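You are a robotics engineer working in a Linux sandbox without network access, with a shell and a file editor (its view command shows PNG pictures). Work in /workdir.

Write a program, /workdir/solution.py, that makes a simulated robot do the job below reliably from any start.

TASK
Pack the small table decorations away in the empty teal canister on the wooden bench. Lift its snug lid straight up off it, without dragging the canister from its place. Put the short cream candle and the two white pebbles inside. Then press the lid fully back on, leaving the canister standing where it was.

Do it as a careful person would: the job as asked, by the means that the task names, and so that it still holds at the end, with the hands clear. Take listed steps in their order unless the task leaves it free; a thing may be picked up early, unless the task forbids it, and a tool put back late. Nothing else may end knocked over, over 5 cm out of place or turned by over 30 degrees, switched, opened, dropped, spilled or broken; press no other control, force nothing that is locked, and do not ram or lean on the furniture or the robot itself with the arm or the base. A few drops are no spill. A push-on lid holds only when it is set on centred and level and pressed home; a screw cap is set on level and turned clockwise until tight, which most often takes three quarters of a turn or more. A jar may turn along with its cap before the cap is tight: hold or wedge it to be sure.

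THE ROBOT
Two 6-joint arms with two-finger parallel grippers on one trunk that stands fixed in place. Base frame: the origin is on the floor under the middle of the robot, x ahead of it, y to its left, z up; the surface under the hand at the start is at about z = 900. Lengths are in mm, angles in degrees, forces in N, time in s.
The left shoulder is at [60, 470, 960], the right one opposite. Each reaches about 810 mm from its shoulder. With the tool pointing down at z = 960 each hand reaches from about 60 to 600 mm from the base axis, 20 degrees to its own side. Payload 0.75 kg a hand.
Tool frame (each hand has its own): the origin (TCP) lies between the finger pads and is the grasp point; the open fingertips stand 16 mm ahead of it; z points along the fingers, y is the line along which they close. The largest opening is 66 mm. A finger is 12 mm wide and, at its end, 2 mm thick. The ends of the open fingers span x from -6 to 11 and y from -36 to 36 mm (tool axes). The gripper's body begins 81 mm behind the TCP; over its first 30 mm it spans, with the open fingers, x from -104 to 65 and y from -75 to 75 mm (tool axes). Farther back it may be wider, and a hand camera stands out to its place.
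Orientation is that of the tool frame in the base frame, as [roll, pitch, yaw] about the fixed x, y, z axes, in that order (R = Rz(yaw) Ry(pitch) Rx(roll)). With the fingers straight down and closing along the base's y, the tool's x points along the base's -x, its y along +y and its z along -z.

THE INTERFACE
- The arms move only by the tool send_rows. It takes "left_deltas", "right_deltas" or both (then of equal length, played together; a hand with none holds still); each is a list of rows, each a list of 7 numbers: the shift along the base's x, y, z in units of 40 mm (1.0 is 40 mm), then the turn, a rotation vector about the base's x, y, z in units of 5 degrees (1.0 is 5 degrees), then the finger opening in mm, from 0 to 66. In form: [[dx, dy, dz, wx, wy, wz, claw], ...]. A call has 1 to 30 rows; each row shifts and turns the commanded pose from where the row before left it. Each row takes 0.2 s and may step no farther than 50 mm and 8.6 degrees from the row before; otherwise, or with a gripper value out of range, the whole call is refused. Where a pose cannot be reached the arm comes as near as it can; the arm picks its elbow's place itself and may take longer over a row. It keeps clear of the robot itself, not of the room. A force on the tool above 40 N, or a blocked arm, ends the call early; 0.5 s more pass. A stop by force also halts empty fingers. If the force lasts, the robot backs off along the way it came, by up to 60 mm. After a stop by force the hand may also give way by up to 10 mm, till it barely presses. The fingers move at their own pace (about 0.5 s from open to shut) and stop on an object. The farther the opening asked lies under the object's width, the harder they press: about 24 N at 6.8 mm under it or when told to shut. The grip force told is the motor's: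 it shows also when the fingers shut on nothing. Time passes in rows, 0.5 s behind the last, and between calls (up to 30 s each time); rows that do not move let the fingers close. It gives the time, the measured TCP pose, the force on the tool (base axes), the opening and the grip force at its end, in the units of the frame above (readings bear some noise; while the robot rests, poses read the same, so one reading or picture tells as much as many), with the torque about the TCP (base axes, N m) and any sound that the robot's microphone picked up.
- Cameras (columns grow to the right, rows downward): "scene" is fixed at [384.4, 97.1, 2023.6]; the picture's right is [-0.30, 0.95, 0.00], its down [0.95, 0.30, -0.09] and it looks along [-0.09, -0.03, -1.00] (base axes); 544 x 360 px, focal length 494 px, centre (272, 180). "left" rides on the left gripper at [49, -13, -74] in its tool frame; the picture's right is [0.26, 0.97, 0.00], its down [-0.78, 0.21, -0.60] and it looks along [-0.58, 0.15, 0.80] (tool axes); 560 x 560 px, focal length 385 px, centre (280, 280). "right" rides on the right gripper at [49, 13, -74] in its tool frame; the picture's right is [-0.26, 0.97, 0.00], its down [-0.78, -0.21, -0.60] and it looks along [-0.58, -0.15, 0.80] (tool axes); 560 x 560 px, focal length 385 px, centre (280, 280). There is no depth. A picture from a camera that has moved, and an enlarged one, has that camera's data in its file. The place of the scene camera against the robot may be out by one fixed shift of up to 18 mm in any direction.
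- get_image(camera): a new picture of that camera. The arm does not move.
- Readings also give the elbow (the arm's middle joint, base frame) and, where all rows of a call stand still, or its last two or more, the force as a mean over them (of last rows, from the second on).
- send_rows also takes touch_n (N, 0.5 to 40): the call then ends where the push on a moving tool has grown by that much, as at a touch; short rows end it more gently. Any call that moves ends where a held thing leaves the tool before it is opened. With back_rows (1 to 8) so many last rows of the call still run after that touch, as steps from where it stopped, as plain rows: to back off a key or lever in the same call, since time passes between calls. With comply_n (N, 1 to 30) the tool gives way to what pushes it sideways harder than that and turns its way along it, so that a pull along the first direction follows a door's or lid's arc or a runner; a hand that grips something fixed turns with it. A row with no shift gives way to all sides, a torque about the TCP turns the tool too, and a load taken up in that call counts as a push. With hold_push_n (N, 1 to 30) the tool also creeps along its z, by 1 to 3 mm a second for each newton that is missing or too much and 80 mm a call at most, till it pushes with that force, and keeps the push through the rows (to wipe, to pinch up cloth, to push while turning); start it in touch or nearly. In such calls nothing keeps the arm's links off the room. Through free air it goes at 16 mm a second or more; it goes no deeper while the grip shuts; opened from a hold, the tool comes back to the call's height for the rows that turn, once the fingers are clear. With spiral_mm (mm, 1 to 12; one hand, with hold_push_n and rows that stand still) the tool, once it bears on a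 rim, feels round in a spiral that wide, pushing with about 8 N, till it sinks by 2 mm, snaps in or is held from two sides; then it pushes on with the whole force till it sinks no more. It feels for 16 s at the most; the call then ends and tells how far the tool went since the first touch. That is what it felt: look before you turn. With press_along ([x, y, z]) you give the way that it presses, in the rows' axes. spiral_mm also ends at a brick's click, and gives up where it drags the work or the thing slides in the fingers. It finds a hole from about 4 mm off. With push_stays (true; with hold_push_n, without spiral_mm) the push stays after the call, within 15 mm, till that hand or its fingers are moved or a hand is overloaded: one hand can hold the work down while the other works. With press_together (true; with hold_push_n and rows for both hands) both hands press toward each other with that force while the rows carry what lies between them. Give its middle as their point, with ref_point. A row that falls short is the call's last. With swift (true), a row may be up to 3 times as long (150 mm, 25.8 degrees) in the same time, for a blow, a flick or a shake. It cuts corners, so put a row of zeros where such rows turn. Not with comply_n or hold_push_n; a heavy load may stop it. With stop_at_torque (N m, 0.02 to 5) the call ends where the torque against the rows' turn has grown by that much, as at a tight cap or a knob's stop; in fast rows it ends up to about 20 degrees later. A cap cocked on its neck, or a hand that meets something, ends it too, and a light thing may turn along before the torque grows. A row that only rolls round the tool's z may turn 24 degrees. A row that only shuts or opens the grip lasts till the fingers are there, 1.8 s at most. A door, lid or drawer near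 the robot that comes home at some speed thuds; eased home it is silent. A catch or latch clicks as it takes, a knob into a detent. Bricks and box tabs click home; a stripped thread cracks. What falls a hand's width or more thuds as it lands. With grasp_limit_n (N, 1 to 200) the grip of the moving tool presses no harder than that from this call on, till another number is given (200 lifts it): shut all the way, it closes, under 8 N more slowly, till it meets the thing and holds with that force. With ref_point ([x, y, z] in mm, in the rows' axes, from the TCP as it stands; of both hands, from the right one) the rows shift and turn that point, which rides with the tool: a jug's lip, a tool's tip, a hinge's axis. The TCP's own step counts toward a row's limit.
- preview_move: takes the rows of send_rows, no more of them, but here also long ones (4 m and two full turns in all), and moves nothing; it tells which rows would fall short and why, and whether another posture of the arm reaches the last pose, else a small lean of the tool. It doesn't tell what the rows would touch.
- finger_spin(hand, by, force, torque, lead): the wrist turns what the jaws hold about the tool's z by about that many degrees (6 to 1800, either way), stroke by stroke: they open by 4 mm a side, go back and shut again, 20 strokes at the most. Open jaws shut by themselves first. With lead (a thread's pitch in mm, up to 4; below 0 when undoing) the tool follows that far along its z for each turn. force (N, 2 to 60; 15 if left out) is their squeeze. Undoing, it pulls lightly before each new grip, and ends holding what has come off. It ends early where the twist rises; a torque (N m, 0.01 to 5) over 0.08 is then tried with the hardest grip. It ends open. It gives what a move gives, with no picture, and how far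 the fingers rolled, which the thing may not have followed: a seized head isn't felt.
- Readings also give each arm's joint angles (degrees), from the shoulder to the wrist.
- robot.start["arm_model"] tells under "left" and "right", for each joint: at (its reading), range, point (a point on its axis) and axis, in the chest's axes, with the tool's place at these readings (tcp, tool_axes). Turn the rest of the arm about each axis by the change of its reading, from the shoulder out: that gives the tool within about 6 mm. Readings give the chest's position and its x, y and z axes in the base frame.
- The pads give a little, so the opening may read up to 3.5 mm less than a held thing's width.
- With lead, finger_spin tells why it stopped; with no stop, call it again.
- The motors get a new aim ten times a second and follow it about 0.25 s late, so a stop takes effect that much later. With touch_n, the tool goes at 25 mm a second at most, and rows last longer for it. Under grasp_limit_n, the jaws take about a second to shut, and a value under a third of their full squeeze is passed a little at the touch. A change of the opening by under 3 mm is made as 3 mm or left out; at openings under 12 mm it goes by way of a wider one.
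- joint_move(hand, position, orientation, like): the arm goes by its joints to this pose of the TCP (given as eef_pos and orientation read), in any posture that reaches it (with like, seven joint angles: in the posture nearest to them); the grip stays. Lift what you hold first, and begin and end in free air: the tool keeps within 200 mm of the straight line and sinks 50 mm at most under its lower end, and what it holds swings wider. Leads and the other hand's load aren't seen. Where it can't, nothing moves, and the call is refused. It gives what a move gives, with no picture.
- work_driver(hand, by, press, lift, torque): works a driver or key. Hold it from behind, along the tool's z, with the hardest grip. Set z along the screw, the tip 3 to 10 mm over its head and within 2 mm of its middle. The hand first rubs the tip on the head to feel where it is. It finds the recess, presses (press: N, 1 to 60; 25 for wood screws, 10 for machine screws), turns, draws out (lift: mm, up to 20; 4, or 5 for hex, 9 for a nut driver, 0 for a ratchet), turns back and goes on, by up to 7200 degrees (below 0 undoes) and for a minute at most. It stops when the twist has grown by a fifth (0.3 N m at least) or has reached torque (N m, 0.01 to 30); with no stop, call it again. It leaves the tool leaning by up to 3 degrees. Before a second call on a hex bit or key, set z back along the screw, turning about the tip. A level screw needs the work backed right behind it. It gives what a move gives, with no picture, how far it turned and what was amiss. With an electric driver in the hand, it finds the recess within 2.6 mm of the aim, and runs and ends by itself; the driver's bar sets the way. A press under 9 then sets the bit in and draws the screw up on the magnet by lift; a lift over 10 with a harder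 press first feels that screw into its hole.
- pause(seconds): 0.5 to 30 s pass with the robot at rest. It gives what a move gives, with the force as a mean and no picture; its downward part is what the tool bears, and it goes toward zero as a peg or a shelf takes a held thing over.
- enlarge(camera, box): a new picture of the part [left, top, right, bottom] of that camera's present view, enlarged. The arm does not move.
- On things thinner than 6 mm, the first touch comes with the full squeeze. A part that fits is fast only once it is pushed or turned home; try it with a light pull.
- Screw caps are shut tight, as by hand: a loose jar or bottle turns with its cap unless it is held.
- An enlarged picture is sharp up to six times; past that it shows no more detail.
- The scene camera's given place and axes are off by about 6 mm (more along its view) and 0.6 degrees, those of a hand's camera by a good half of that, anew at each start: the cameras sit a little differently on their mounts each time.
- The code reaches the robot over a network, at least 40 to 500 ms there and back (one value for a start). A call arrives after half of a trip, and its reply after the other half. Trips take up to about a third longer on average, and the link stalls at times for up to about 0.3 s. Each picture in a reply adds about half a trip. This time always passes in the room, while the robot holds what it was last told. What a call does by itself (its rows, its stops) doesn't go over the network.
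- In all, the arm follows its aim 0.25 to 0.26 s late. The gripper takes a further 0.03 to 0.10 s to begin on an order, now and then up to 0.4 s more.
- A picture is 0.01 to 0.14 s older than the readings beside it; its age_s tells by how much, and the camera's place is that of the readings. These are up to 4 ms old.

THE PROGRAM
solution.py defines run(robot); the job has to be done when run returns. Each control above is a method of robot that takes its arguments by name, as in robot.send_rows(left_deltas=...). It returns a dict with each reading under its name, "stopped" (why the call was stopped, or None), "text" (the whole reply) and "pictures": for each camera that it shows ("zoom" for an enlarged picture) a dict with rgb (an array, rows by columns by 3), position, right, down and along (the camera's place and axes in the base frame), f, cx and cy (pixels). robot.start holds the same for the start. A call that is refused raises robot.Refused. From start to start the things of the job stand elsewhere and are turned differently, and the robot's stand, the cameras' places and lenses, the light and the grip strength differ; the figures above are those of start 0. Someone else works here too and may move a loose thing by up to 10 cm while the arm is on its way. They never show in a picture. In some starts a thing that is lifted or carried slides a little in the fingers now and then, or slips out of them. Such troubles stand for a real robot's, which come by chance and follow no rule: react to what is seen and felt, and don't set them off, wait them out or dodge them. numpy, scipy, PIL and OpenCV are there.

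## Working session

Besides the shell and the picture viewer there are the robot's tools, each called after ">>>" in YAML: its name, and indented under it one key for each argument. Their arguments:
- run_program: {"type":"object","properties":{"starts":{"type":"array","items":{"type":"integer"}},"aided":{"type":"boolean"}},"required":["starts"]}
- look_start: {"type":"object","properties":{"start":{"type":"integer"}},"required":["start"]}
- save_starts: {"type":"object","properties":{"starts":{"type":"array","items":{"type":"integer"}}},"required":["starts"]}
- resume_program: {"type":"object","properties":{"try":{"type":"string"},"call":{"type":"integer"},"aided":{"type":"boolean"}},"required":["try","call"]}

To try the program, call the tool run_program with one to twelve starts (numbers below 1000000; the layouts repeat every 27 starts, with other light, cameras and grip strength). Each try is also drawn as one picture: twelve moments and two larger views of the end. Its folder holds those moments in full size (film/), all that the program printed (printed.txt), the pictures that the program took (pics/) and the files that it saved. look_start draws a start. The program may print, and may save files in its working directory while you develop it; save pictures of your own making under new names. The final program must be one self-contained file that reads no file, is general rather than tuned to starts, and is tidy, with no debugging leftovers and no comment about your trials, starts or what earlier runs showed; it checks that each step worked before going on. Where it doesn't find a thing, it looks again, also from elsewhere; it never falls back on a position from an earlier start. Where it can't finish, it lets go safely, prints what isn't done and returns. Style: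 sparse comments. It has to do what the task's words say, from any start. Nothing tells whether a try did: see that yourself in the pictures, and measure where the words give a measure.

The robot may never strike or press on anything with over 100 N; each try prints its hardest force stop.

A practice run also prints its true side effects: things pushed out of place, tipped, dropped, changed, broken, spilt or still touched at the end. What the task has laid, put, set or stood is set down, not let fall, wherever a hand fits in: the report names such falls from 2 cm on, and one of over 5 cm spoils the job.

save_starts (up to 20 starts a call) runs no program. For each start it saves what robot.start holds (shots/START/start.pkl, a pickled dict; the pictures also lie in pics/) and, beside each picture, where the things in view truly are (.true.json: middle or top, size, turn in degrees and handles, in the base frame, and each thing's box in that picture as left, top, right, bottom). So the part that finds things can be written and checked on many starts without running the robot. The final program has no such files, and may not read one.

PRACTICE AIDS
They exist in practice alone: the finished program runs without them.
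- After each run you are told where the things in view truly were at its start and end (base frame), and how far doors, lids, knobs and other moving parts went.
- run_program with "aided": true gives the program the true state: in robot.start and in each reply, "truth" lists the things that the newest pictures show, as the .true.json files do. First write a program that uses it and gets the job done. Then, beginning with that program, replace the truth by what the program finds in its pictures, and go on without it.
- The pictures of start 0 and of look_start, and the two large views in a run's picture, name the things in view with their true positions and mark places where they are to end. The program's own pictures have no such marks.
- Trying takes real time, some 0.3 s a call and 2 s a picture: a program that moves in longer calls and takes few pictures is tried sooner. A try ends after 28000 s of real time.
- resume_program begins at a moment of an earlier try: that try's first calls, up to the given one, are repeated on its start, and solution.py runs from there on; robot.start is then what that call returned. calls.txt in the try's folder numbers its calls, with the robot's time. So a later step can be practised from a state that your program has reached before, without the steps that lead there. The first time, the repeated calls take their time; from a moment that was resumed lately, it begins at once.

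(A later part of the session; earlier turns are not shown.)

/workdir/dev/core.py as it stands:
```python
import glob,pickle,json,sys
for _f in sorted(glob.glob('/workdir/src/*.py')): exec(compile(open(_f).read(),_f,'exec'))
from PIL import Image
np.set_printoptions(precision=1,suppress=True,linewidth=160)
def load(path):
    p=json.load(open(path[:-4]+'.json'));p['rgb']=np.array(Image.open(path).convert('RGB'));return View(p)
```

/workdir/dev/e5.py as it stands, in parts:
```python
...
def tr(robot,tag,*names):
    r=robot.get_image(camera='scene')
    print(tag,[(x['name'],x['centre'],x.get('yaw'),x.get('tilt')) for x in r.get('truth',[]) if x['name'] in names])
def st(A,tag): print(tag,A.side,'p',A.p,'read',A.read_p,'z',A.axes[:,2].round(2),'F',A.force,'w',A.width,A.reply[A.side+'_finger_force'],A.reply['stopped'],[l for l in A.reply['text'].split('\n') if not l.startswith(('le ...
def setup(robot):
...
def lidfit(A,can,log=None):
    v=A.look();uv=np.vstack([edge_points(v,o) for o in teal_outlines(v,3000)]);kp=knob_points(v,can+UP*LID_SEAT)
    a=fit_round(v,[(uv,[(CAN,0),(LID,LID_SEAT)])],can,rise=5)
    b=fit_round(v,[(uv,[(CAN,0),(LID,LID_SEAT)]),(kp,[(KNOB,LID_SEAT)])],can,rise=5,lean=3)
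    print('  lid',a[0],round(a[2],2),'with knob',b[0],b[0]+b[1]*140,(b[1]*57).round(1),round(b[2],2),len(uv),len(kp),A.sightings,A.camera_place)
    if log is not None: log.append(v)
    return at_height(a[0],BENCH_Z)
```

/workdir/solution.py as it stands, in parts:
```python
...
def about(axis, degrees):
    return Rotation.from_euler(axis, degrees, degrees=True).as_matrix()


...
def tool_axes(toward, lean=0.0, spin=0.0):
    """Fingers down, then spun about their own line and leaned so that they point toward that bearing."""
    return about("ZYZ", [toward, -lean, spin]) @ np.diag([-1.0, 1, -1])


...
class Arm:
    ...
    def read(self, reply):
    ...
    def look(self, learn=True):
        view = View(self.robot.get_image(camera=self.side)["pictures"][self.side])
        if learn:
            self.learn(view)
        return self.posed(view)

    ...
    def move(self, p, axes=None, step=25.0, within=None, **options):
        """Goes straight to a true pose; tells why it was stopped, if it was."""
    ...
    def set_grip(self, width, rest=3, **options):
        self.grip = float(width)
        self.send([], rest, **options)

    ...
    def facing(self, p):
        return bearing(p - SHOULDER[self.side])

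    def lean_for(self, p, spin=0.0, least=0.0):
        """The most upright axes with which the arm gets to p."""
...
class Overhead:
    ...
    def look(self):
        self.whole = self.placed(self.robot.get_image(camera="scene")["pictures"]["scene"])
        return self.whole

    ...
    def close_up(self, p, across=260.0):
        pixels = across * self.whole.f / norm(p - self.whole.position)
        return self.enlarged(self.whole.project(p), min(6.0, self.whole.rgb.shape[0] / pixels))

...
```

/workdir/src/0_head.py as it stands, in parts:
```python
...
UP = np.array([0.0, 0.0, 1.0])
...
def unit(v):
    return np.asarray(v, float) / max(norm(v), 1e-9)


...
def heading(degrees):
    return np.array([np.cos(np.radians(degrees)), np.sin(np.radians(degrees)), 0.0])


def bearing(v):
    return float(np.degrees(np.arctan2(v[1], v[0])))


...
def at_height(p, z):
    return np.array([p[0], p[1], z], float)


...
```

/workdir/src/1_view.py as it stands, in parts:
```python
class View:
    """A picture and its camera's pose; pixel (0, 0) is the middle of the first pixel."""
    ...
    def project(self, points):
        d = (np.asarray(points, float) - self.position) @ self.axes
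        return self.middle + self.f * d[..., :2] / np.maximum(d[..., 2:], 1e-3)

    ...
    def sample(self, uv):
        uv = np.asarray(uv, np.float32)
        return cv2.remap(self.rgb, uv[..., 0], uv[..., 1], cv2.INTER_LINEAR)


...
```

View /workdir/dev/v.png

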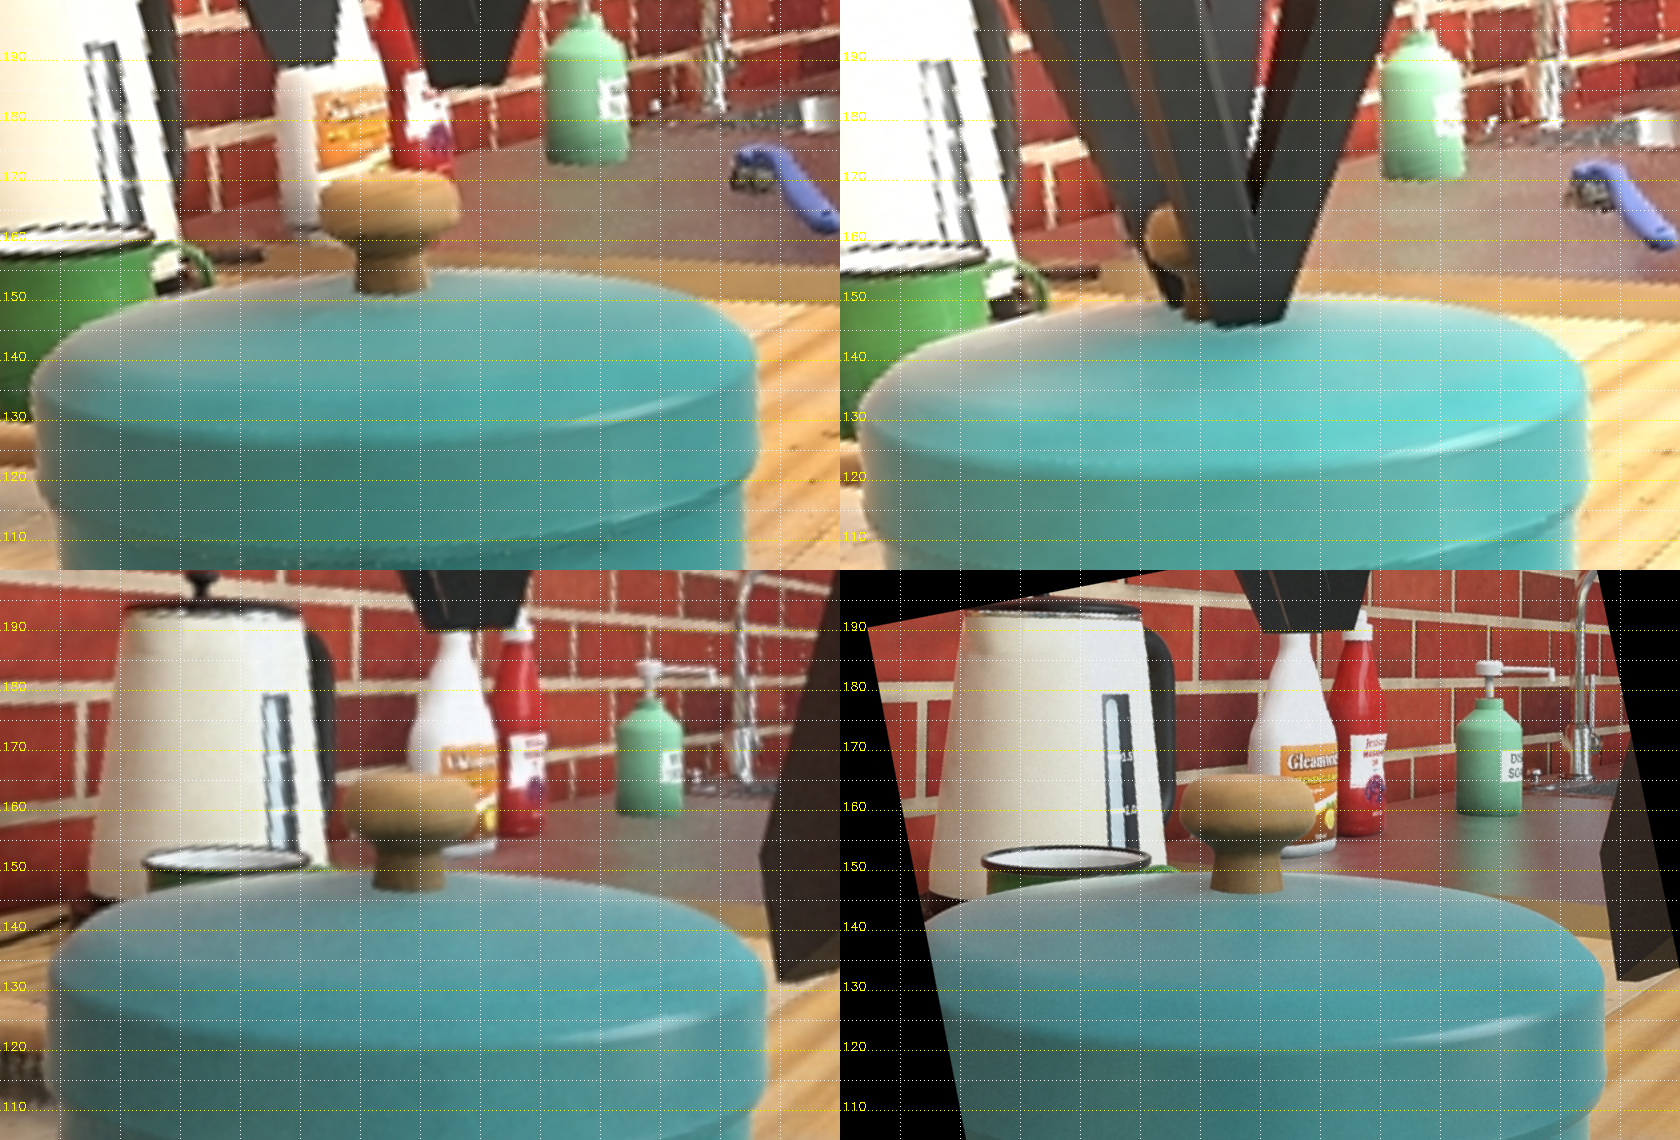

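```bash
cd /workdir; sed -i 's/^LID = .*/LID = [(56.0, 0.0), (56.0, 15.5), (54.0, 18.5), (35.0, 23.0), (7.0, 26.0)]/; s/^KNOB = .*/KNOB = [(6.0, 33.0), (11.0, 37.5), (11.0, 40.5), (7.5, 44.0)]/' src/0_head.py
cat > dev/e7.py <<'E'
def run(robot):
    S,B,R,L,can,views=setup(robot);log=[]
    ax=R.lean_for(at_height(can,1105))
    p=at_height(can,1130)-heading(R.facing(can))*70
    R.move(at_height(R.p,1150));R.move(p,ax);can=lidfit(R,can,log)
    R.move(at_height(can,1105),ax);can=lidfit(R,can,log)
    g=at_height(can,1070)-ax[:,0]*2
    R.move(g+UP*20,ax,within=1);lidfit(R,can,log)
    R.move(g,ax,step=6,within=.8);st(R,'d');print(g)
    R.set_grip(30);R.set_grip(0);st(R,'shut');tr(robot,'shut','lid','canister');log.append(R.look(False))
    R.move(g+UP*40,ax,step=3);st(R,'lift');tr(robot,'   ','lid','canister')
    spot=np.array([can[0]+20,can[1]-200,0]);ax2=tool_axes(R.facing(spot))
    R.move(at_height(spot,1110),ax2);R.move(at_height(spot,975),ax2,within=1.5);st(R,'over');tr(robot,'   ','lid','canister');log.append(R.look(False))
    for z in (960,955,950,945,940):
        R.move(at_height(spot,z),ax2,step=3);st(R,'dn %d'%z);tr(robot,'   ','lid')
    R.set_grip(40);st(R,'open');R.move(at_height(spot,990),ax2,step=10);R.set_grip(66);log.append(R.look());tr(robot,'   ','lid')
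    R.move(at_height(spot,1110),ax2)
    R.move(at_height(can,1110)-heading(R.facing(can))*60,ax);log.append(R.look())
    R.move(at_height(can,1100),ax);log.append(R.look())
    R.move(at_height(can,1070),ax);log.append(R.look())
    R.move(at_height(can,1100),ax)
    P=np.array([400,-20,1060.]);R.move(at_height(P,1100),tool_axes(R.facing(P),20));
    Q=np.array([330,260,1100.]);L.move(Q,tool_axes(L.facing(Q),30));log.append(L.look())
    Q=np.array([300,100,1080.]);L.move(Q,tool_axes(L.facing(Q),40));log.append(L.look())
    P=np.array([400,-180,1080.]);R.move(at_height(P,1100),tool_axes(R.facing(P),0));R.move(P);R.set_grip(25)
    Q=np.array([325,0,1130.]);L.move(Q,tool_axes(bearing(P-Q),55));H=[]
    for sp in (0,90,45,-90):
        R.move(P,tool_axes(bearing(P-Q)+90,0,sp));H.append((R.p,R.axes,R.width));log.append(L.look(False))
    pickle.dump(([(v.picture,v.position,v.axes) for v in log],H,can),open('log.pkl','wb'))
E
cat src/*.py dev/e5.py dev/e7.py > solution.py
```

```text
(no output)
```

>>> run_program:
  starts: [15]
  aided: true

```text
start 15: the program ran to its end; ended at 97 s after 68 calls; force stops 0; side effects: none; picture: runs/009_start15/film.png
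truly, at the start (base frame, mm): canister middle [338.0, -116.0, 967.0], turned -165.0 degrees; candle middle [417.0, 99.0, 934.0], turned -123.0 degrees; pebble middle [351.0, 71.0, 910.0], turned 40.0 degrees; pebble middle [435.0, 214.0, 911.0], turned -167.0 degrees; lid middle [338.0, -116.0, 1043.0], turned -165.0 degrees; ramekin middle [590.0, -550.0, 923.0], turned -90.0 degrees; dip dish middle [580.0, 570.0, 915.0], turned -90.0 degrees; fifth drink can ring pull middle [595.0, 702.0, 1014.0], turned to -0.0 degrees (shut 0.0, open 100.0); drink can middle [590.0, 700.0, 958.0], turned -70.0 degrees; sponge middle [590.0, -680.0, 916.0]; dinner plate middle [650.0, 370.0, 912.0], turned -90.0 degrees
truly, at the end (base frame, mm): canister middle [338.0, -116.0, 967.0], turned -165.0 degrees; pebble middle [435.0, 214.0, 911.0], turned -167.0 degrees; lid middle [357.0, -312.0, 922.0], turned 170.0 degrees; beef patty middle [602.0, -45.0, 913.0], turned -90.0 degrees; tongs middle [705.0, -190.0, 915.0], turned 5.0 degrees; turner middle [680.0, -300.0, 910.0], turned -3.0 degrees; beef patty middle [702.0, -45.0, 913.0], turned -40.0 degrees; meat tray middle [650.0, 40.0, 912.0], turned -88.0 degrees; sausage middle [656.0, 52.0, 916.0]; sausage middle [650.0, 89.0, 916.0]; sausage middle [656.0, 126.0, 916.0]; grill brush middle [670.0, -390.0, 920.0], turned 0.0 degrees; sausage middle [650.0, 163.0, 916.0]
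truly, parts that move: fifth drink can ring pull turns from 0 (shut) to 100 (open) degrees: -0 at the start, -0 to -0 on the way, -0 at the end
4, -74.3])]
start left p [ 300.6  463.7 1161.9] read [ 300.3  470.  1158. ] z [ 0.1 -0.1 -1. ] F [-0.2 -0.7 -0.6] w 66.0 0.0 None ['time: 0.0']
  lid [ 344.1 -126.8  901.3] 0.93 with knob [ 344.1 -127.6  901.3] [ 344.4 -126.5 1041.3] [ 0.1  0.4 57. ] 0.93 272 0 2 [ 48.4  10.5 -71.8]
  lid [ 343.5 -127.5  901.7] 1.0 with knob [ 342.  -128.1  901.9] [ 343.8 -127.3 1041.9] [ 0.7  0.3 57. ] 1.0 217 202 3 [ 48.4  10.5 -71.8]
  lid [ 343.9 -127.3  901.8] 1.0 with knob [ 342.5 -128.   902. ] [ 344.2 -127.1 1042. ] [ 0.7  0.4 57. ] 1.0 162 218 4 [ 48.4  10.5 -71.8]
d right p [ 344.9 -126.4 1069.8] read [ 339.5 -115.1 1067.1] z [-0.  0. -1.] F [-12.2 -13.5 -11.1] w 66.0 0.1 None ['time: 20.5']
[ 344.7 -126.  1070. ]
shut right p [ 344.8 -125.8 1070.5] read [ 339.4 -114.5 1067.8] z [-0.  0. -1.] F [ -8.5 -10.2  -1.9] w 19.6 32.6 None ['time: 23.7', 'heard: pop']
shut [('canister', [338.0, -116.0, 967.0], -165.0, 0), ('lid', [338.0, -116.0, 1043.0], -165.0, 0)]
lift right p [ 345.3 -126.3 1111.2] read [ 339.7 -115.9 1108. ] z [ 0.  0. -1.] F [-13.8 -18.  -15.3] w 19.6 33.4 None ['time: 28.3']
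    [('canister', [338.0, -116.0, 967.0], -165.0, 0), ('lid', [338.0, -117.0, 1083.0], -165.0, 0)]
over right p [ 363.5 -328.   973.8] read [ 359.  -311.3  969.3] z [-0.  0. -1.] F [ 2.2  0.4 -7.5] w 19.6 33.3 None ['time: 35.2']
    [('canister', [338.0, -116.0, 967.0], -165.0, 0), ('lid', [357.0, -313.0, 947.0], 170.0, 0)]
dn 960 right p [ 363.3 -327.2  959.4] read [ 359.  -310.5  955. ] z [ 0. -0. -1.] F [2.4 0.5 6.3] w 19.6 32.6 None ['time: 37.9']
    [('lid', [357.0, -312.0, 932.0], 170.0, 0)]
dn 955 right p [ 363.7 -327.1  954.5] read [ 359.5 -310.4  950.1] z [ 0.  0. -1.] F [1.7 2.  7.1] w 19.6 33.0 None ['time: 39.6']
    [('lid', [357.0, -312.0, 927.0], 170.0, 0)]
dn 950 right p [ 363.2 -327.8  949.4] read [ 359.1 -311.   945.1] z [ 0.  0. -1.] F [3.4 0.5 7.5] w 19.6 33.2 None ['time: 41.3']
    [('lid', [357.0, -313.0, 922.0], 170.0, 0)]
dn 945 right p [ 363.6 -327.7  949.1] read [ 359.5 -311.   944.7] z [ 0.  0. -1.] F [ 3.3 -0.3 25. ] w 19.6 33.2 None ['time: 42.9']
    [('lid', [357.0, -313.0, 922.0], 170.0, 0)]
dn 940 right p [ 363.8 -327.7  948.9] read [ 359.7 -311.   944.5] z [ 0.  0. -1.] F [-5.6 -4.8 36.9] w 19.6 32.1 None ['time: 44.8']
    [('lid', [358.0, -313.0, 922.0], 170.0, 0)]
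open right p [ 367.2 -333.1  947.3] read [ 363.1 -316.4  942.8] z [ 0. -0. -1.] F [-2.2 -9.5 30.8] w 38.2 0.0 None ['time: 46.9']
    [('lid', [357.0, -312.0, 922.0], 170.0, 0)]
```

```bash
cd /workdir; cat > dev/a10.py <<'E'
from core import *
log,H,can=pickle.load(open('runs/009_start15/log.pkl','rb'));V=[View(*l) for l in log]
Image.fromarray(np.vstack([np.hstack([v.rgb for v in V[5:8]]),np.hstack([v.rgb for v in V[8:11]])])).save('dev/v.png')
ims=[]
for v,(p,ax,w),k in zip(V[-4:],H,(0,1,0,1)):
    s=3;a,z=np.meshgrid(np.arange(-135,135,1/s),np.arange(-200,30,1/s))
    e=ax[:,0] if abs(ax[:,0]@unit(v.position-p))<abs(ax[:,1]@unit(v.position-p)) else ax[:,1]
    print((v.position-p)@ax,e@ax)
    im=v.sample(v.project(p+a[...,None]*e+z[...,None]*ax[:,2])).copy();im=(255*(im/255)**.6).astype('u1')
    for zz in range(-200,30,20):
        y=int((zz+200)*s);im[y,::4]=(255,255,0);cv2.putText(im,str(zz),(2,y),0,.4,(255,255,0))
    for rr in range(-120,121,20): im[::4,int((rr+135)*s)]=(0,255,255);cv2.putText(im,str(rr),(int((rr+135)*s),12),0,.4,(255,255,0))
    ims.append(im)
Image.fromarray(np.vstack([np.hstack(ims[:2]),np.hstack(ims[2:])])).save('dev/v2.png')
E
python3 dev/a10.py
```

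```text
[  3.9 281.6 -48.8] [ 1. -0. -0.]
[-279.1    8.1  -45.9] [ 0.  1. -0.]
[-194.8  203.2  -54.2] [ 1. -0.  0.]
[279.6  -3.5 -52.2] [ 0.  1. -0.]
```

View /workdir/dev/v.png

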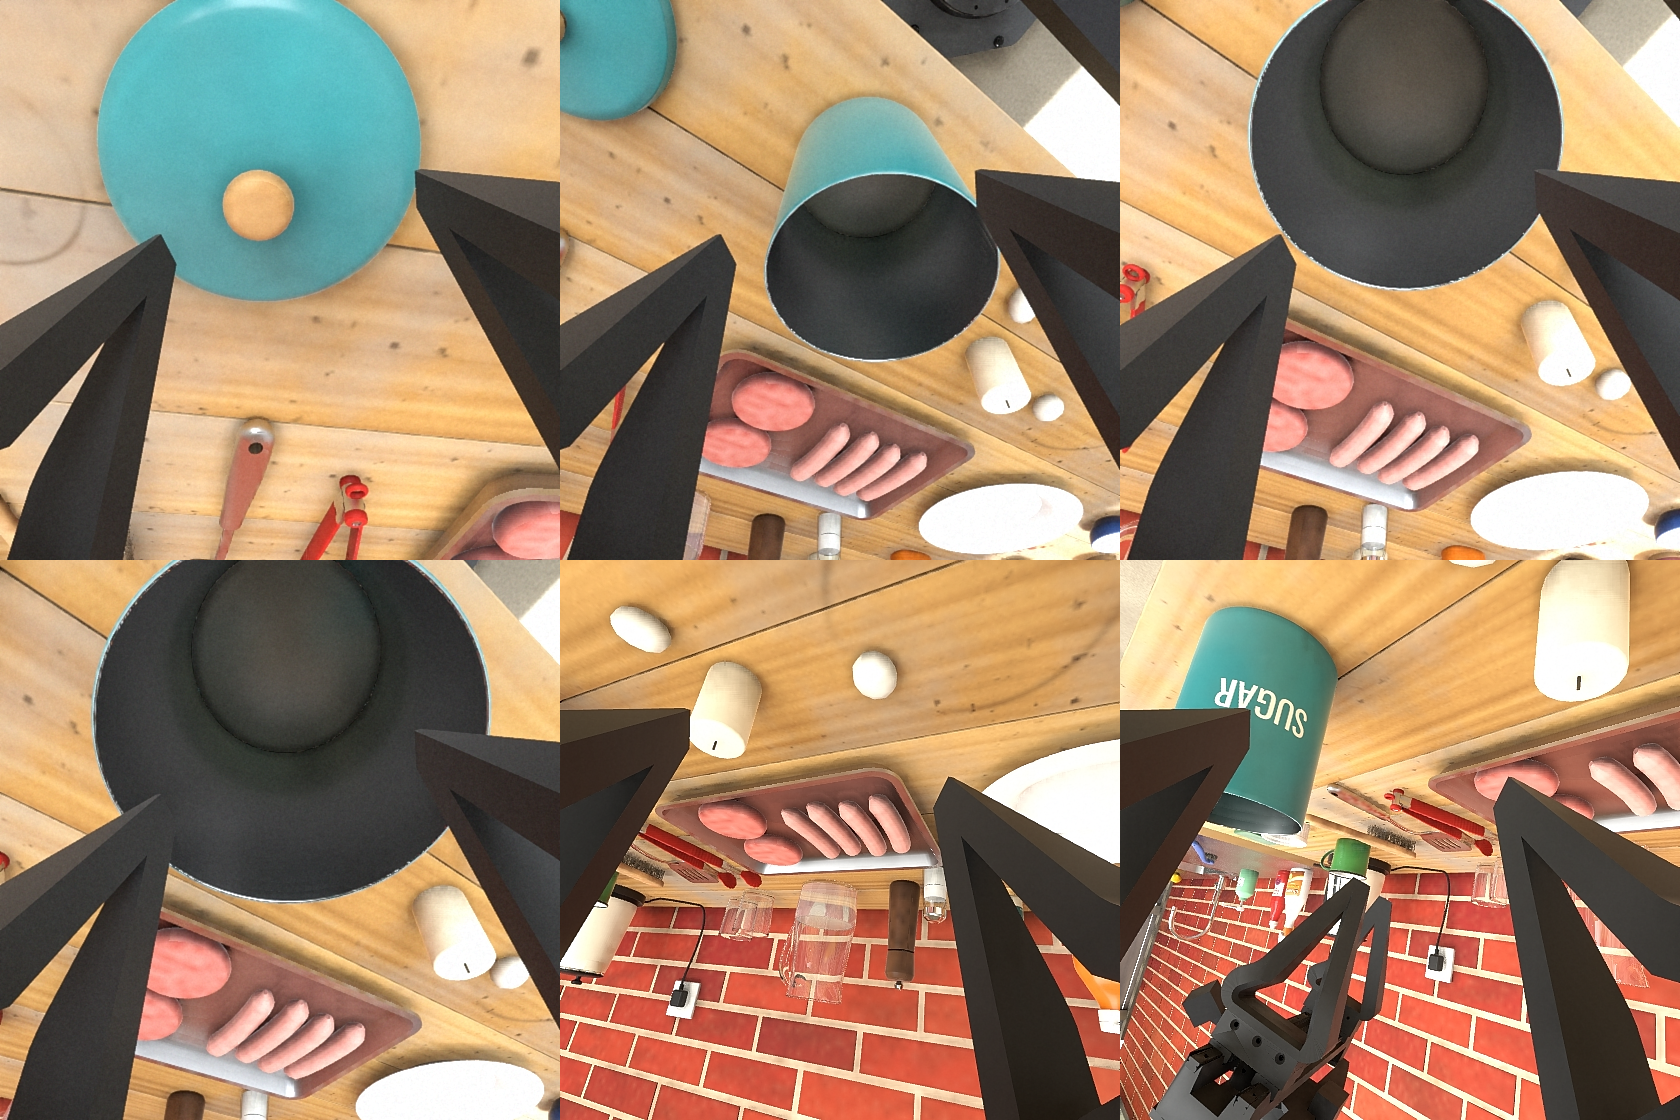

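View /workdir/dev/v2.png

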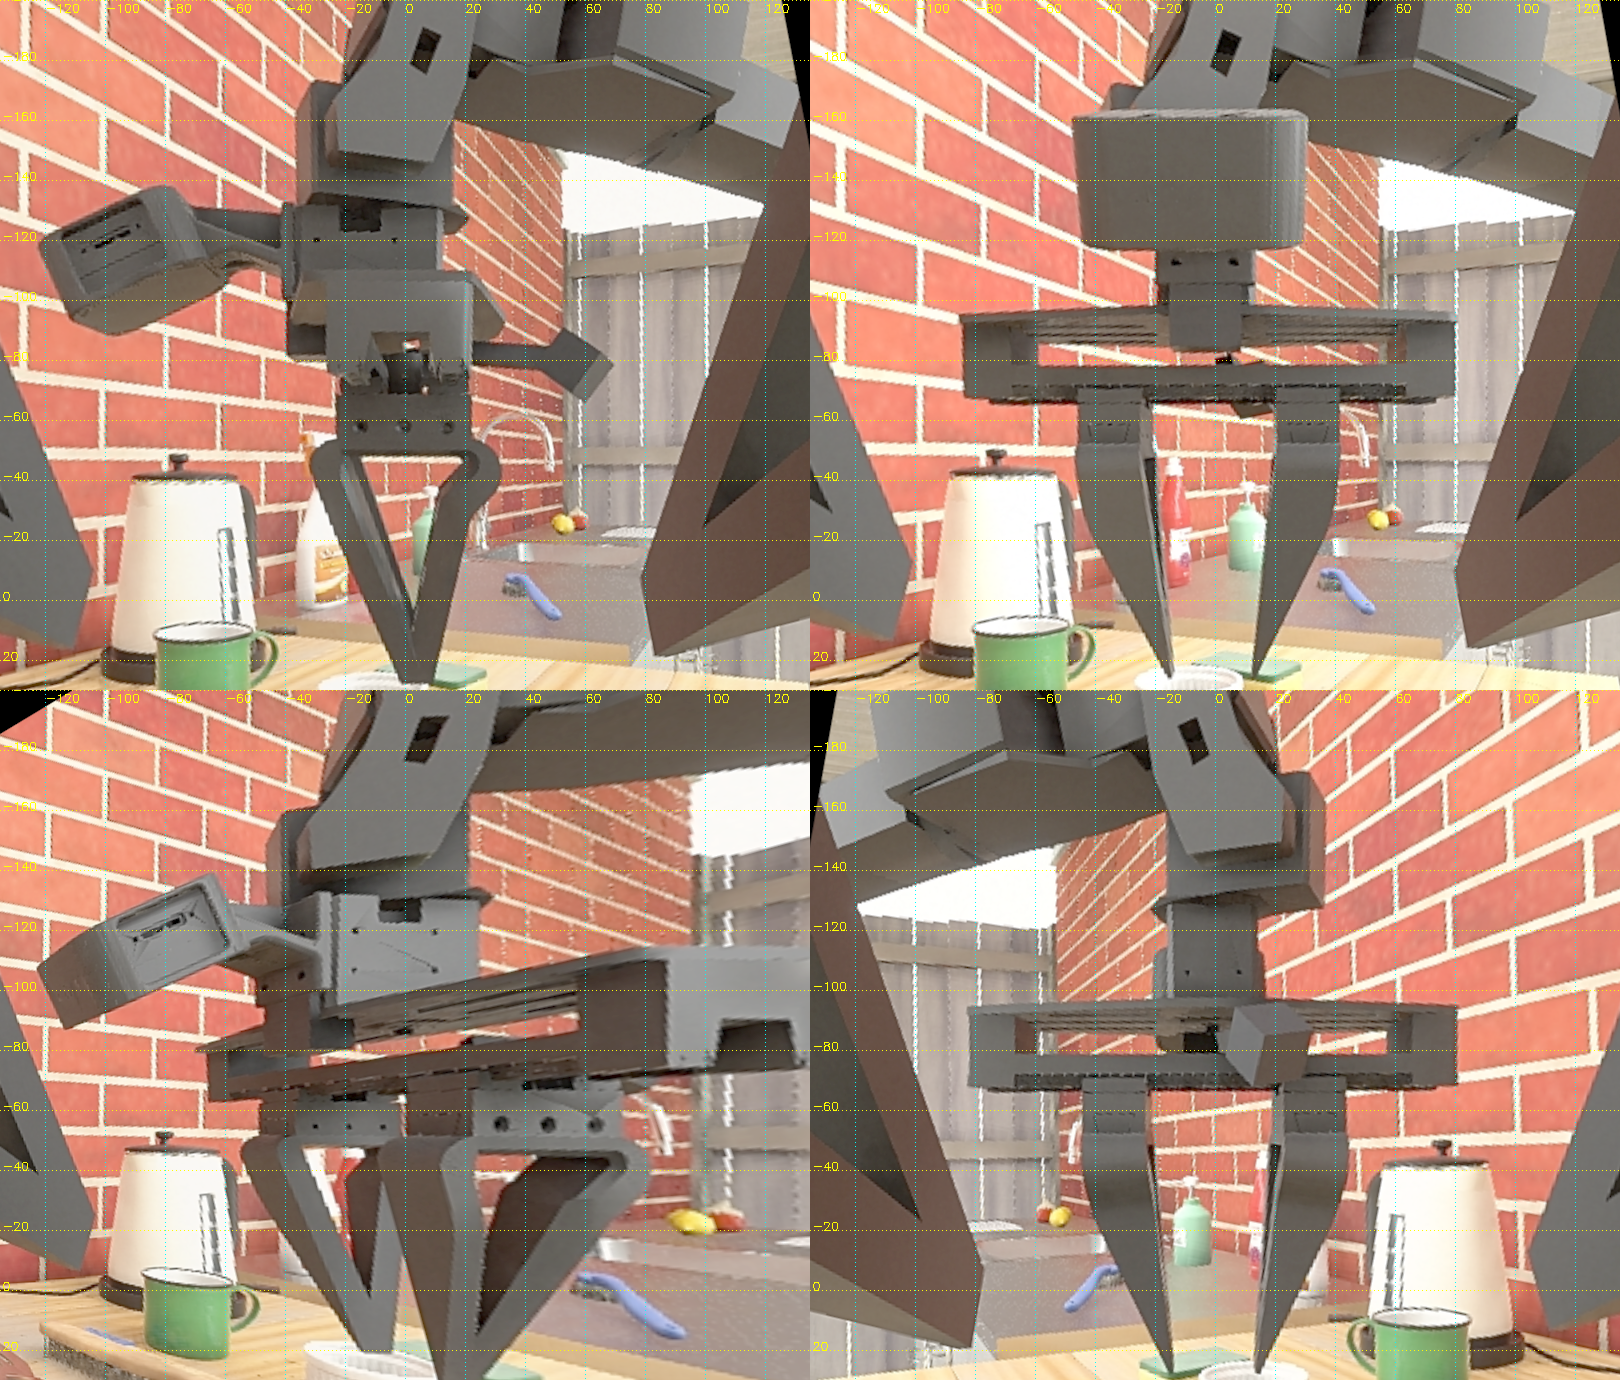

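```bash
cd /workdir; cat >> dev/e5.py <<'E'
def probe(A,p,ax,zmin,tag,step=2.,lim=13):
    A.move(p,ax,within=1);A.move(p-UP*3,ax);f0=A.force[2];z=p[2]-3
    while z>zmin:
        z-=step;A.move(at_height(p,z),ax)
        if A.force[2]-f0>lim or A.p[2]-z>3.5:break
    print(tag,'aim',z,'p',A.p,'off',A.p[:2]-p[:2],'F',A.force,'f0',f0,'w',A.width)
def lid_off(robot,R,can):
    ax=R.lean_for(at_height(can,1105))
    p=at_height(can,1130)-heading(R.facing(can))*70
    R.move(at_height(R.p,1150));R.move(p,ax);can=lidfit(R,can)
    R.move(at_height(can,1105),ax);can=lidfit(R,can)
    g=at_height(can,1070)-ax[:,0]*2
    R.move(g,ax,step=6,within=.8)
    R.set_grip(30);R.set_grip(0)
    R.move(g+UP*40,ax,step=3)
    spot=np.array([can[0]+20,can[1]-200,0]);ax2=about('z',R.facing(spot)-R.facing(can))@ax
    R.move(at_height(spot,1110),ax2);R.move(at_height(spot,960),ax2,within=1.5);R.move(at_height(spot,948),ax2,step=3)
    R.set_grip(40);R.move(at_height(spot,990),ax2,step=10);R.set_grip(66);R.look()
    R.move(at_height(spot,1110),ax2)
    return can,spot
def TT(robot,name):
    return [x for x in robot.get_image(camera='scene')['truth'] if x['name']==name]
E
cat > dev/e8.py <<'E'
def run(robot):
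    S,B,R,L,can,views=setup(robot)
    T={(x['name'],x['size'][0]):x for x in robot.start['truth'] if 'size' in x}
    can,spot=lid_off(robot,R,can)
    P=np.array([460,-230,1000.]);ax=tool_axes(R.facing(P));R.move(at_height(P,1110),ax);R.move(P,ax);R.look();R.move(at_height(P,950),ax);R.look()
    probe(R,at_height(P,930),ax,900,'table open');R.move(at_height(P,935),ax);R.set_grip(0);probe(R,at_height(P,930),ax,900,'table shut')
    R.move(at_height(P,1100),ax);ax=tool_axes(R.facing(can))
    for w,z0 in ((0,990),(25,1020),(32,1020),(44,1045),(50,1045)):
        R.move(at_height(can,1090),ax);R.set_grip(w);R.move(at_height(can,z0+15),ax,within=1)
        probe(R,at_height(can,z0),ax,945,'can %d'%w,3.);tr(robot,'   ','canister')
    R.move(at_height(can,1110),ax);R.set_grip(66)
    off=can-T['canister',106]['centre']
    t=T['pebble',40];P=np.array(t['centre'])+off+[0,2,0];ax=R.lean_for(at_height(P,960),least=10)
    R.move(at_height(P,1100),R.lean_for(at_height(P,1100)));R.move(at_height(P,990),R.lean_for(at_height(P,990)));R.look()
    R.move(at_height(P,960),ax);R.look();R.move(at_height(P,907)-ax[:,2]*18,ax,step=8,within=1.5);R.set_grip(0,4);st(R,'pebble');R.look(False)
    R.move(at_height(P,1100),R.lean_for(at_height(P,1100)));tr(robot,'   ','pebble');R.move(at_height(can,1075),tool_axes(R.facing(can)));R.look(False);R.set_grip(50);st(R,'drop');R.move(at_height(can,1110));R.look(False);tr(robot,'   ','pebble','canister')
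E
cat src/*.py dev/e5.py dev/e8.py > solution.py
```

```text
(no output)
```

>>> run_program:
  starts: [15]
  aided: true

```text
start 15: the program ran to its end; ended at 242 s after 195 calls; force stops 2, the hardest at 40 N; side effects: canister tipped; canister was pushed out of place; canister is still touched; picture: runs/010_start15/film.png
truly, at the start (base frame, mm): canister middle [338.0, -116.0, 967.0], turned -165.0 degrees; candle middle [417.0, 99.0, 934.0], turned -123.0 degrees; pebble middle [351.0, 71.0, 910.0], turned 40.0 degrees; pebble middle [435.0, 214.0, 911.0], turned -167.0 degrees; lid middle [338.0, -116.0, 1043.0], turned -165.0 degrees; ramekin middle [590.0, -550.0, 923.0], turned -90.0 degrees; dip dish middle [580.0, 570.0, 915.0], turned -90.0 degrees; fifth drink can ring pull middle [595.0, 702.0, 1014.0], turned to -0.0 degrees (shut 0.0, open 100.0); drink can middle [590.0, 700.0, 958.0], turned -70.0 degrees; sponge middle [590.0, -680.0, 916.0]; dinner plate middle [650.0, 370.0, 912.0], turned -90.0 degrees
truly, at the end (base frame, mm): canister middle [142.0, 33.0, 900.0], turned -12.0 degrees; candle middle [420.0, 102.0, 934.0], turned -123.0 degrees; pebble middle [366.0, 73.0, 910.0], turned 49.0 degrees; pebble middle [435.0, 214.0, 911.0], turned -167.0 degrees; lid middle [357.0, -313.0, 922.0], turned 169.0 degrees; beef patty middle [602.0, -45.0, 913.0], turned -90.0 degrees; dip dish middle [580.0, 570.0, 915.0], turned -90.0 degrees; fifth drink can ring pull middle [595.0, 702.0, 1014.0], turned to -0.0 degrees (shut 0.0, open 100.0); meat tray middle [650.0, 40.0, 912.0], turned -88.0 degrees; sausage middle [656.0, 52.0, 916.0]; tongs middle [705.0, -190.0, 915.0], turned 5.0 degrees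; beef patty middle [702.0, -45.0, 913.0], turned -40.0 degrees; drink can middle [590.0, 700.0, 958.0], turned -70.0 degrees; sausage middle [650.0, 89.0, 916.0]; turner middle [680.0, -300.0, 910.0], turned -3.0 degrees; dinner plate middle [650.0, 370.0, 912.0], turned -90.0 degrees
truly, parts that move: fifth drink can ring pull turns from 0 (shut) to 100 (open) degrees: -0 at the start, -0 to -0 on the way, -0 at the end
scene can [ 344.6 -126.5  898.3] 0.8264150943396227
4 tiles
True [ 48.4  10.5 -71.8] [array([ 48.4,  10.5, -71.8]), array([ 48.4,  10.5, -71.8])]
start right p [ 306.2 -488.6 1166.4] read [ 300.7 -469.7 1158. ] z [-0. -0. -1.] F [-0.1  0.6 -0.6] w 66.0 0.1 None ['time: 0.0']
True [ 45.5  -6.4 -74.3] [array([ 45.5,  -6.4, -74.3]), array([ 45.5,  -6.4, -74.3])]
start left p [ 300.6  463.7 1161.9] read [ 300.3  470.  1158. ] z [ 0.1 -0.1 -1. ] F [-0.2 -0.7 -0.6] w 66.0 0.0 None ['time: 0.0']
  lid [ 344.2 -126.8  901.3] 0.91 with knob [ 344.2 -127.6  901.3] [ 344.4 -126.5 1041.3] [ 0.1  0.4 57. ] 0.93 268 0 2 [ 48.4  10.5 -71.8]
  lid [ 343.3 -127.6  901.8] 1.0 with knob [ 341.9 -128.4  902. ] [ 343.6 -127.4 1042. ] [ 0.7  0.4 57. ] 1.0 216 205 3 [ 48.4  10.5 -71.8]
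table open aim 913.0 p [ 460.3 -230.   917.4] off [ 0.3 -0. ] F [10.8  4.1 18.7] f0 5.8 w 65.3
table shut aim 915.0 p [ 460.4 -229.5  917.3] off [0.4 0.5] F [ 8.   5.1 13.8] f0 0.6 w 0.0
can 0 aim 960.0 p [ 343.6 -127.2  964.7] off [0.3 0.4] F [ 5.2  2.3 20.5] f0 6.7 w 0.0
    [('canister', [338.0, -116.0, 968.0], -165.0, 0)]
can 25 aim 960.0 p [ 343.  -126.8  964.3] off [-0.2  0.8] F [ 3.8  7.6 20.8] f0 6.7 w 25.1
    [('canister', [338.0, -116.0, 967.0], -165.0, 0)]
can 32 aim 984.0 p [ 343.2 -126.7  988.3] off [-0.1  0.9] F [ 2.2  4.8 17.6] f0 4.3 w 30.4
    [('canister', [338.0, -116.0, 967.0], -165.0, 0)]
can 44 aim 985.0 p [ 343.5 -127.3  988.9] off [0.2 0.3] F [ 8.6  7.7 17.2] f0 4.4 w 31.1
    [('canister', [339.0, -117.0, 968.0], -165.0, 0)]
can 50 aim 985.0 p [ 343.7 -128.1  989.4] off [ 0.4 -0.5] F [ 6.7  5.9 19.3] f0 1.1 w 31.3
    [('canister', [339.0, -118.0, 968.0], -165.0, 1)]
pebble right p [ 352.7   62.4 1035.2] read [ 349.    68.8 1037.3] z [ 0.2  0.4 -0.9] F [2.5 2.5 2.3] w 0.0 25.2 None ['time: 233.1', 'stops so far: 2, the hardest at 40 N']
    [('pebble', [435.0, 214.0, 911.0], -167.0, 0)]
drop right p [ 343.3 -131.8 1092. ] read [ 337.6 -121.2 1089.1] z [ 0.  0. -1.] F [15. 17.  9.] w 49.9 0.0 None ['time: 240.0', 'stops so far: 2, the hardest at 40 N']
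    [('canister', [142.0, 33.0, 900.0], -12.0, 180), ('pebble', [366.0, 73.0, 910.0], 49.0, 0), ('pebble', [435.0, 214.0, 911.0], -167.0, 0)]
```

View /workdir/runs/010_start15/film.png

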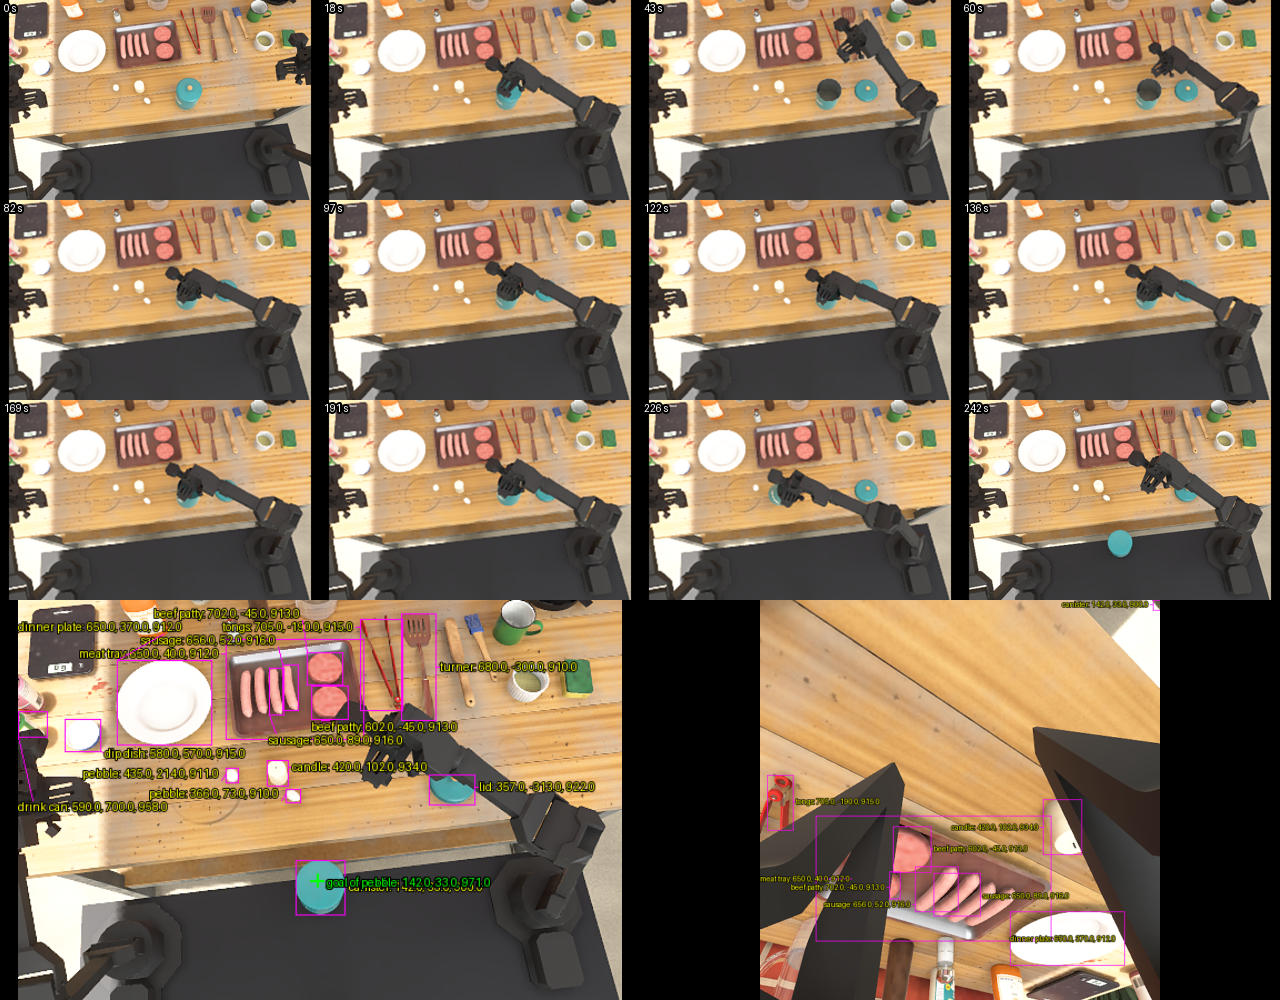

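```bash
cd /workdir; python3 - <<'E'
s=open('dev/e8.py').read()
a=s.index("    P=np.array([460");b=s.index("    off=can")
s=s[:a]+s[b:]
s+='''    t=T['candle',44];P=np.array(t['centre'])+off+[0,3,0];ax=R.lean_for(at_height(P,990),least=10)
    R.set_grip(66);R.move(at_height(P,1100),R.lean_for(at_height(P,1100)));R.move(at_height(P,1020),R.lean_for(at_height(P,1020)));R.look()
    R.move(at_height(P,990),ax);R.look();R.move(at_height(P,950)-ax[:,2]*15,ax,step=8,within=1.5);R.look(False);R.set_grip(0,4);st(R,'candle');R.look(False)
    R.move(at_height(P,1000),ax);R.move(at_height(P,1130),R.lean_for(at_height(P,1130)));tr(robot,'   ','candle');R.move(at_height(can,1130),R.lean_for(at_height(can,1130),least=20));R.look(False);R.move(at_height(can,1080));R.set_grip(56);st(R,'drop');R.move(at_height(can,1110));R.set_grip(66);R.move(at_height(can,1110),tool_axes(R.facing(can)));R.look(False);tr(robot,'   ','pebble','candle','canister')
    R.move([300,-470,1150],tool_axes(0));S.close_up(can+UP*60)
'''
open('dev/e9.py','w').write(s)
E
cat src/*.py dev/e5.py dev/e9.py > solution.py
```

```text
(no output)
```

>>> run_program:
  starts: [15]
  aided: true

```text
start 15: the program ran to its end; ended at 109 s after 77 calls; force stops 0; side effects: none; picture: runs/011_start15/film.png
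truly, at the start (base frame, mm): canister middle [338.0, -116.0, 967.0], turned -165.0 degrees; candle middle [417.0, 99.0, 934.0], turned -123.0 degrees; pebble middle [351.0, 71.0, 910.0], turned 40.0 degrees; pebble middle [435.0, 214.0, 911.0], turned -167.0 degrees; lid middle [338.0, -116.0, 1043.0], turned -165.0 degrees; ramekin middle [590.0, -550.0, 923.0], turned -90.0 degrees; dip dish middle [580.0, 570.0, 915.0], turned -90.0 degrees; fifth drink can ring pull middle [595.0, 702.0, 1014.0], turned to -0.0 degrees (shut 0.0, open 100.0); drink can middle [590.0, 700.0, 958.0], turned -70.0 degrees; sponge middle [590.0, -680.0, 916.0]; dinner plate middle [650.0, 370.0, 912.0], turned -90.0 degrees
truly, at the end (base frame, mm): canister middle [337.0, -117.0, 967.0], turned -165.0 degrees; candle middle [323.0, -134.0, 938.0], turned -130.0 degrees; pebble middle [368.0, -105.0, 916.0], turned -40.0 degrees; pebble middle [435.0, 214.0, 911.0], turned -167.0 degrees; lid middle [355.0, -314.0, 922.0], turned 170.0 degrees; dip dish middle [580.0, 570.0, 915.0], turned -90.0 degrees; ramekin middle [590.0, -550.0, 923.0], turned -90.0 degrees; fifth drink can ring pull middle [595.0, 702.0, 1014.0], turned to -0.0 degrees (shut 0.0, open 100.0); drink can middle [590.0, 700.0, 958.0], turned -70.0 degrees; sponge middle [590.0, -680.0, 916.0]; dinner plate middle [650.0, 370.0, 912.0], turned -90.0 degrees
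truly, parts that move: fifth drink can ring pull turns from 0 (shut) to 100 (open) degrees: -0 at the start, -0 to -0 on the way, -0 at the end
scene can [ 344.6 -126.5  898.3] 0.8264150943396227
4 tiles
True [ 48.4  10.5 -71.8] [array([ 48.4,  10.5, -71.8]), array([ 48.4,  10.5, -71.8])]
start right p [ 306.2 -488.6 1166.4] read [ 300.7 -469.7 1158. ] z [-0. -0. -1.] F [-0.1  0.6 -0.6] w 66.0 0.1 None ['time: 0.0']
True [ 45.5  -6.4 -74.3] [array([ 45.5,  -6.4, -74.3]), array([ 45.5,  -6.4, -74.3])]
start left p [ 300.6  463.7 1161.9] read [ 300.3  470.  1158. ] z [ 0.1 -0.1 -1. ] F [-0.2 -0.7 -0.6] w 66.0 0.0 None ['time: 0.0']
  lid [ 344.3 -126.8  901.4] 0.91 with knob [ 344.2 -127.4  901.3] [ 344.6 -126.5 1041.3] [ 0.1  0.4 57. ] 0.93 273 0 2 [ 48.4  10.5 -71.8]
  lid [ 343.6 -127.5  901.8] 1.0 with knob [ 342.1 -128.2  902. ] [ 343.8 -127.4 1041.9] [ 0.7  0.3 57. ] 1.0 217 203 3 [ 48.4  10.5 -71.8]
pebble right p [353.8  56.6 923.8] read [350.6  65.4 926.7] z [ 0.1  0.3 -0.9] F [13.  23.1  0.5] w 26.2 32.6 None ['time: 59.7']
    [('pebble', [358.0, 79.0, 1087.0], 39.0, 17), ('pebble', [435.0, 214.0, 911.0], -167.0, 0)]
drop right p [ 343.6 -131.2 1088.9] read [ 337.7 -120.4 1086.1] z [ 0.  0. -1.] F [ 6.2  6.7 -0.7] w 50.1 0.0 None ['time: 67.6', 'heard: thud']
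    [('canister', [337.0, -117.0, 967.0], -165.0, 0), ('pebble', [368.0, -105.0, 916.0], -40.0, 104), ('pebble', [435.0, 214.0, 911.0], -167.0, 0)]
candle right p [419.1  83.1 966.5] read [417.1  89.8 969.6] z [ 0.3  0.5 -0.8] F [-14.6 -23.1   0.6] w 42.6 33.4 None ['time: 88.7']
    [('candle', [428.0, 117.0, 1093.0], -123.0, 16)]
drop right p [ 341.1 -132.8 1082.4] read [ 335.7 -122.1 1079.7] z [ 0.2  0.3 -0.9] F [ 6.9 10.   2.6] w 55.7 0.1 None ['time: 99.2', 'heard: thud']
    [('canister', [337.0, -117.0, 967.0], -165.0, 0), ('candle', [323.0, -134.0, 938.0], -130.0, 0), ('pebble', [368.0, -105.0, 916.0], -40.0, 104), ('pebble', [435.0, 214.0, 911.0], -167.0, 0)]
```

```bash
cd /workdir; cat > dev/e10.py <<'E'
def run(robot):
    S,B,R,L,can,views=setup(robot)
    ax=R.lean_for(at_height(can,1105))
    p=at_height(can,1130)-heading(R.facing(can))*70
    R.move(at_height(R.p,1150));R.move(p,ax);can=lidfit(R,can)
    R.move(at_height(can,1105),ax);can=lidfit(R,can)
    g=at_height(can,1071)-ax[:,0]*2
    R.move(g,ax,step=6,within=.8)
    R.set_grip(30);R.set_grip(0);st(R,'shut')
    def s(tag):
        print(tag,(R.p-g),R.force,[l for l in R.reply['text'].split('\n') if 'heard' in l],R.reply['stopped'] or '')
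    for dx in (0,2,4,6):
        R.move(g+UP*25,ax,step=3);s('up');o=ax[:,1]*dx
        R.move(g+UP*20+o,ax,within=.7);tr(robot,'OFFSET %d'%dx,'lid','canister')
        for z in (16,12,8,4,1,-2,-4,-7):
            R.move(g+UP*z+o,ax,step=2);s('  z%d'%z)
            if R.force[2]>26:break
        tr(robot,'   ','lid','canister')
        R.move(R.p+UP*.5);s(' relax')
E
cat src/*.py dev/e5.py dev/e10.py > solution.py
```

```text
(no output)
```

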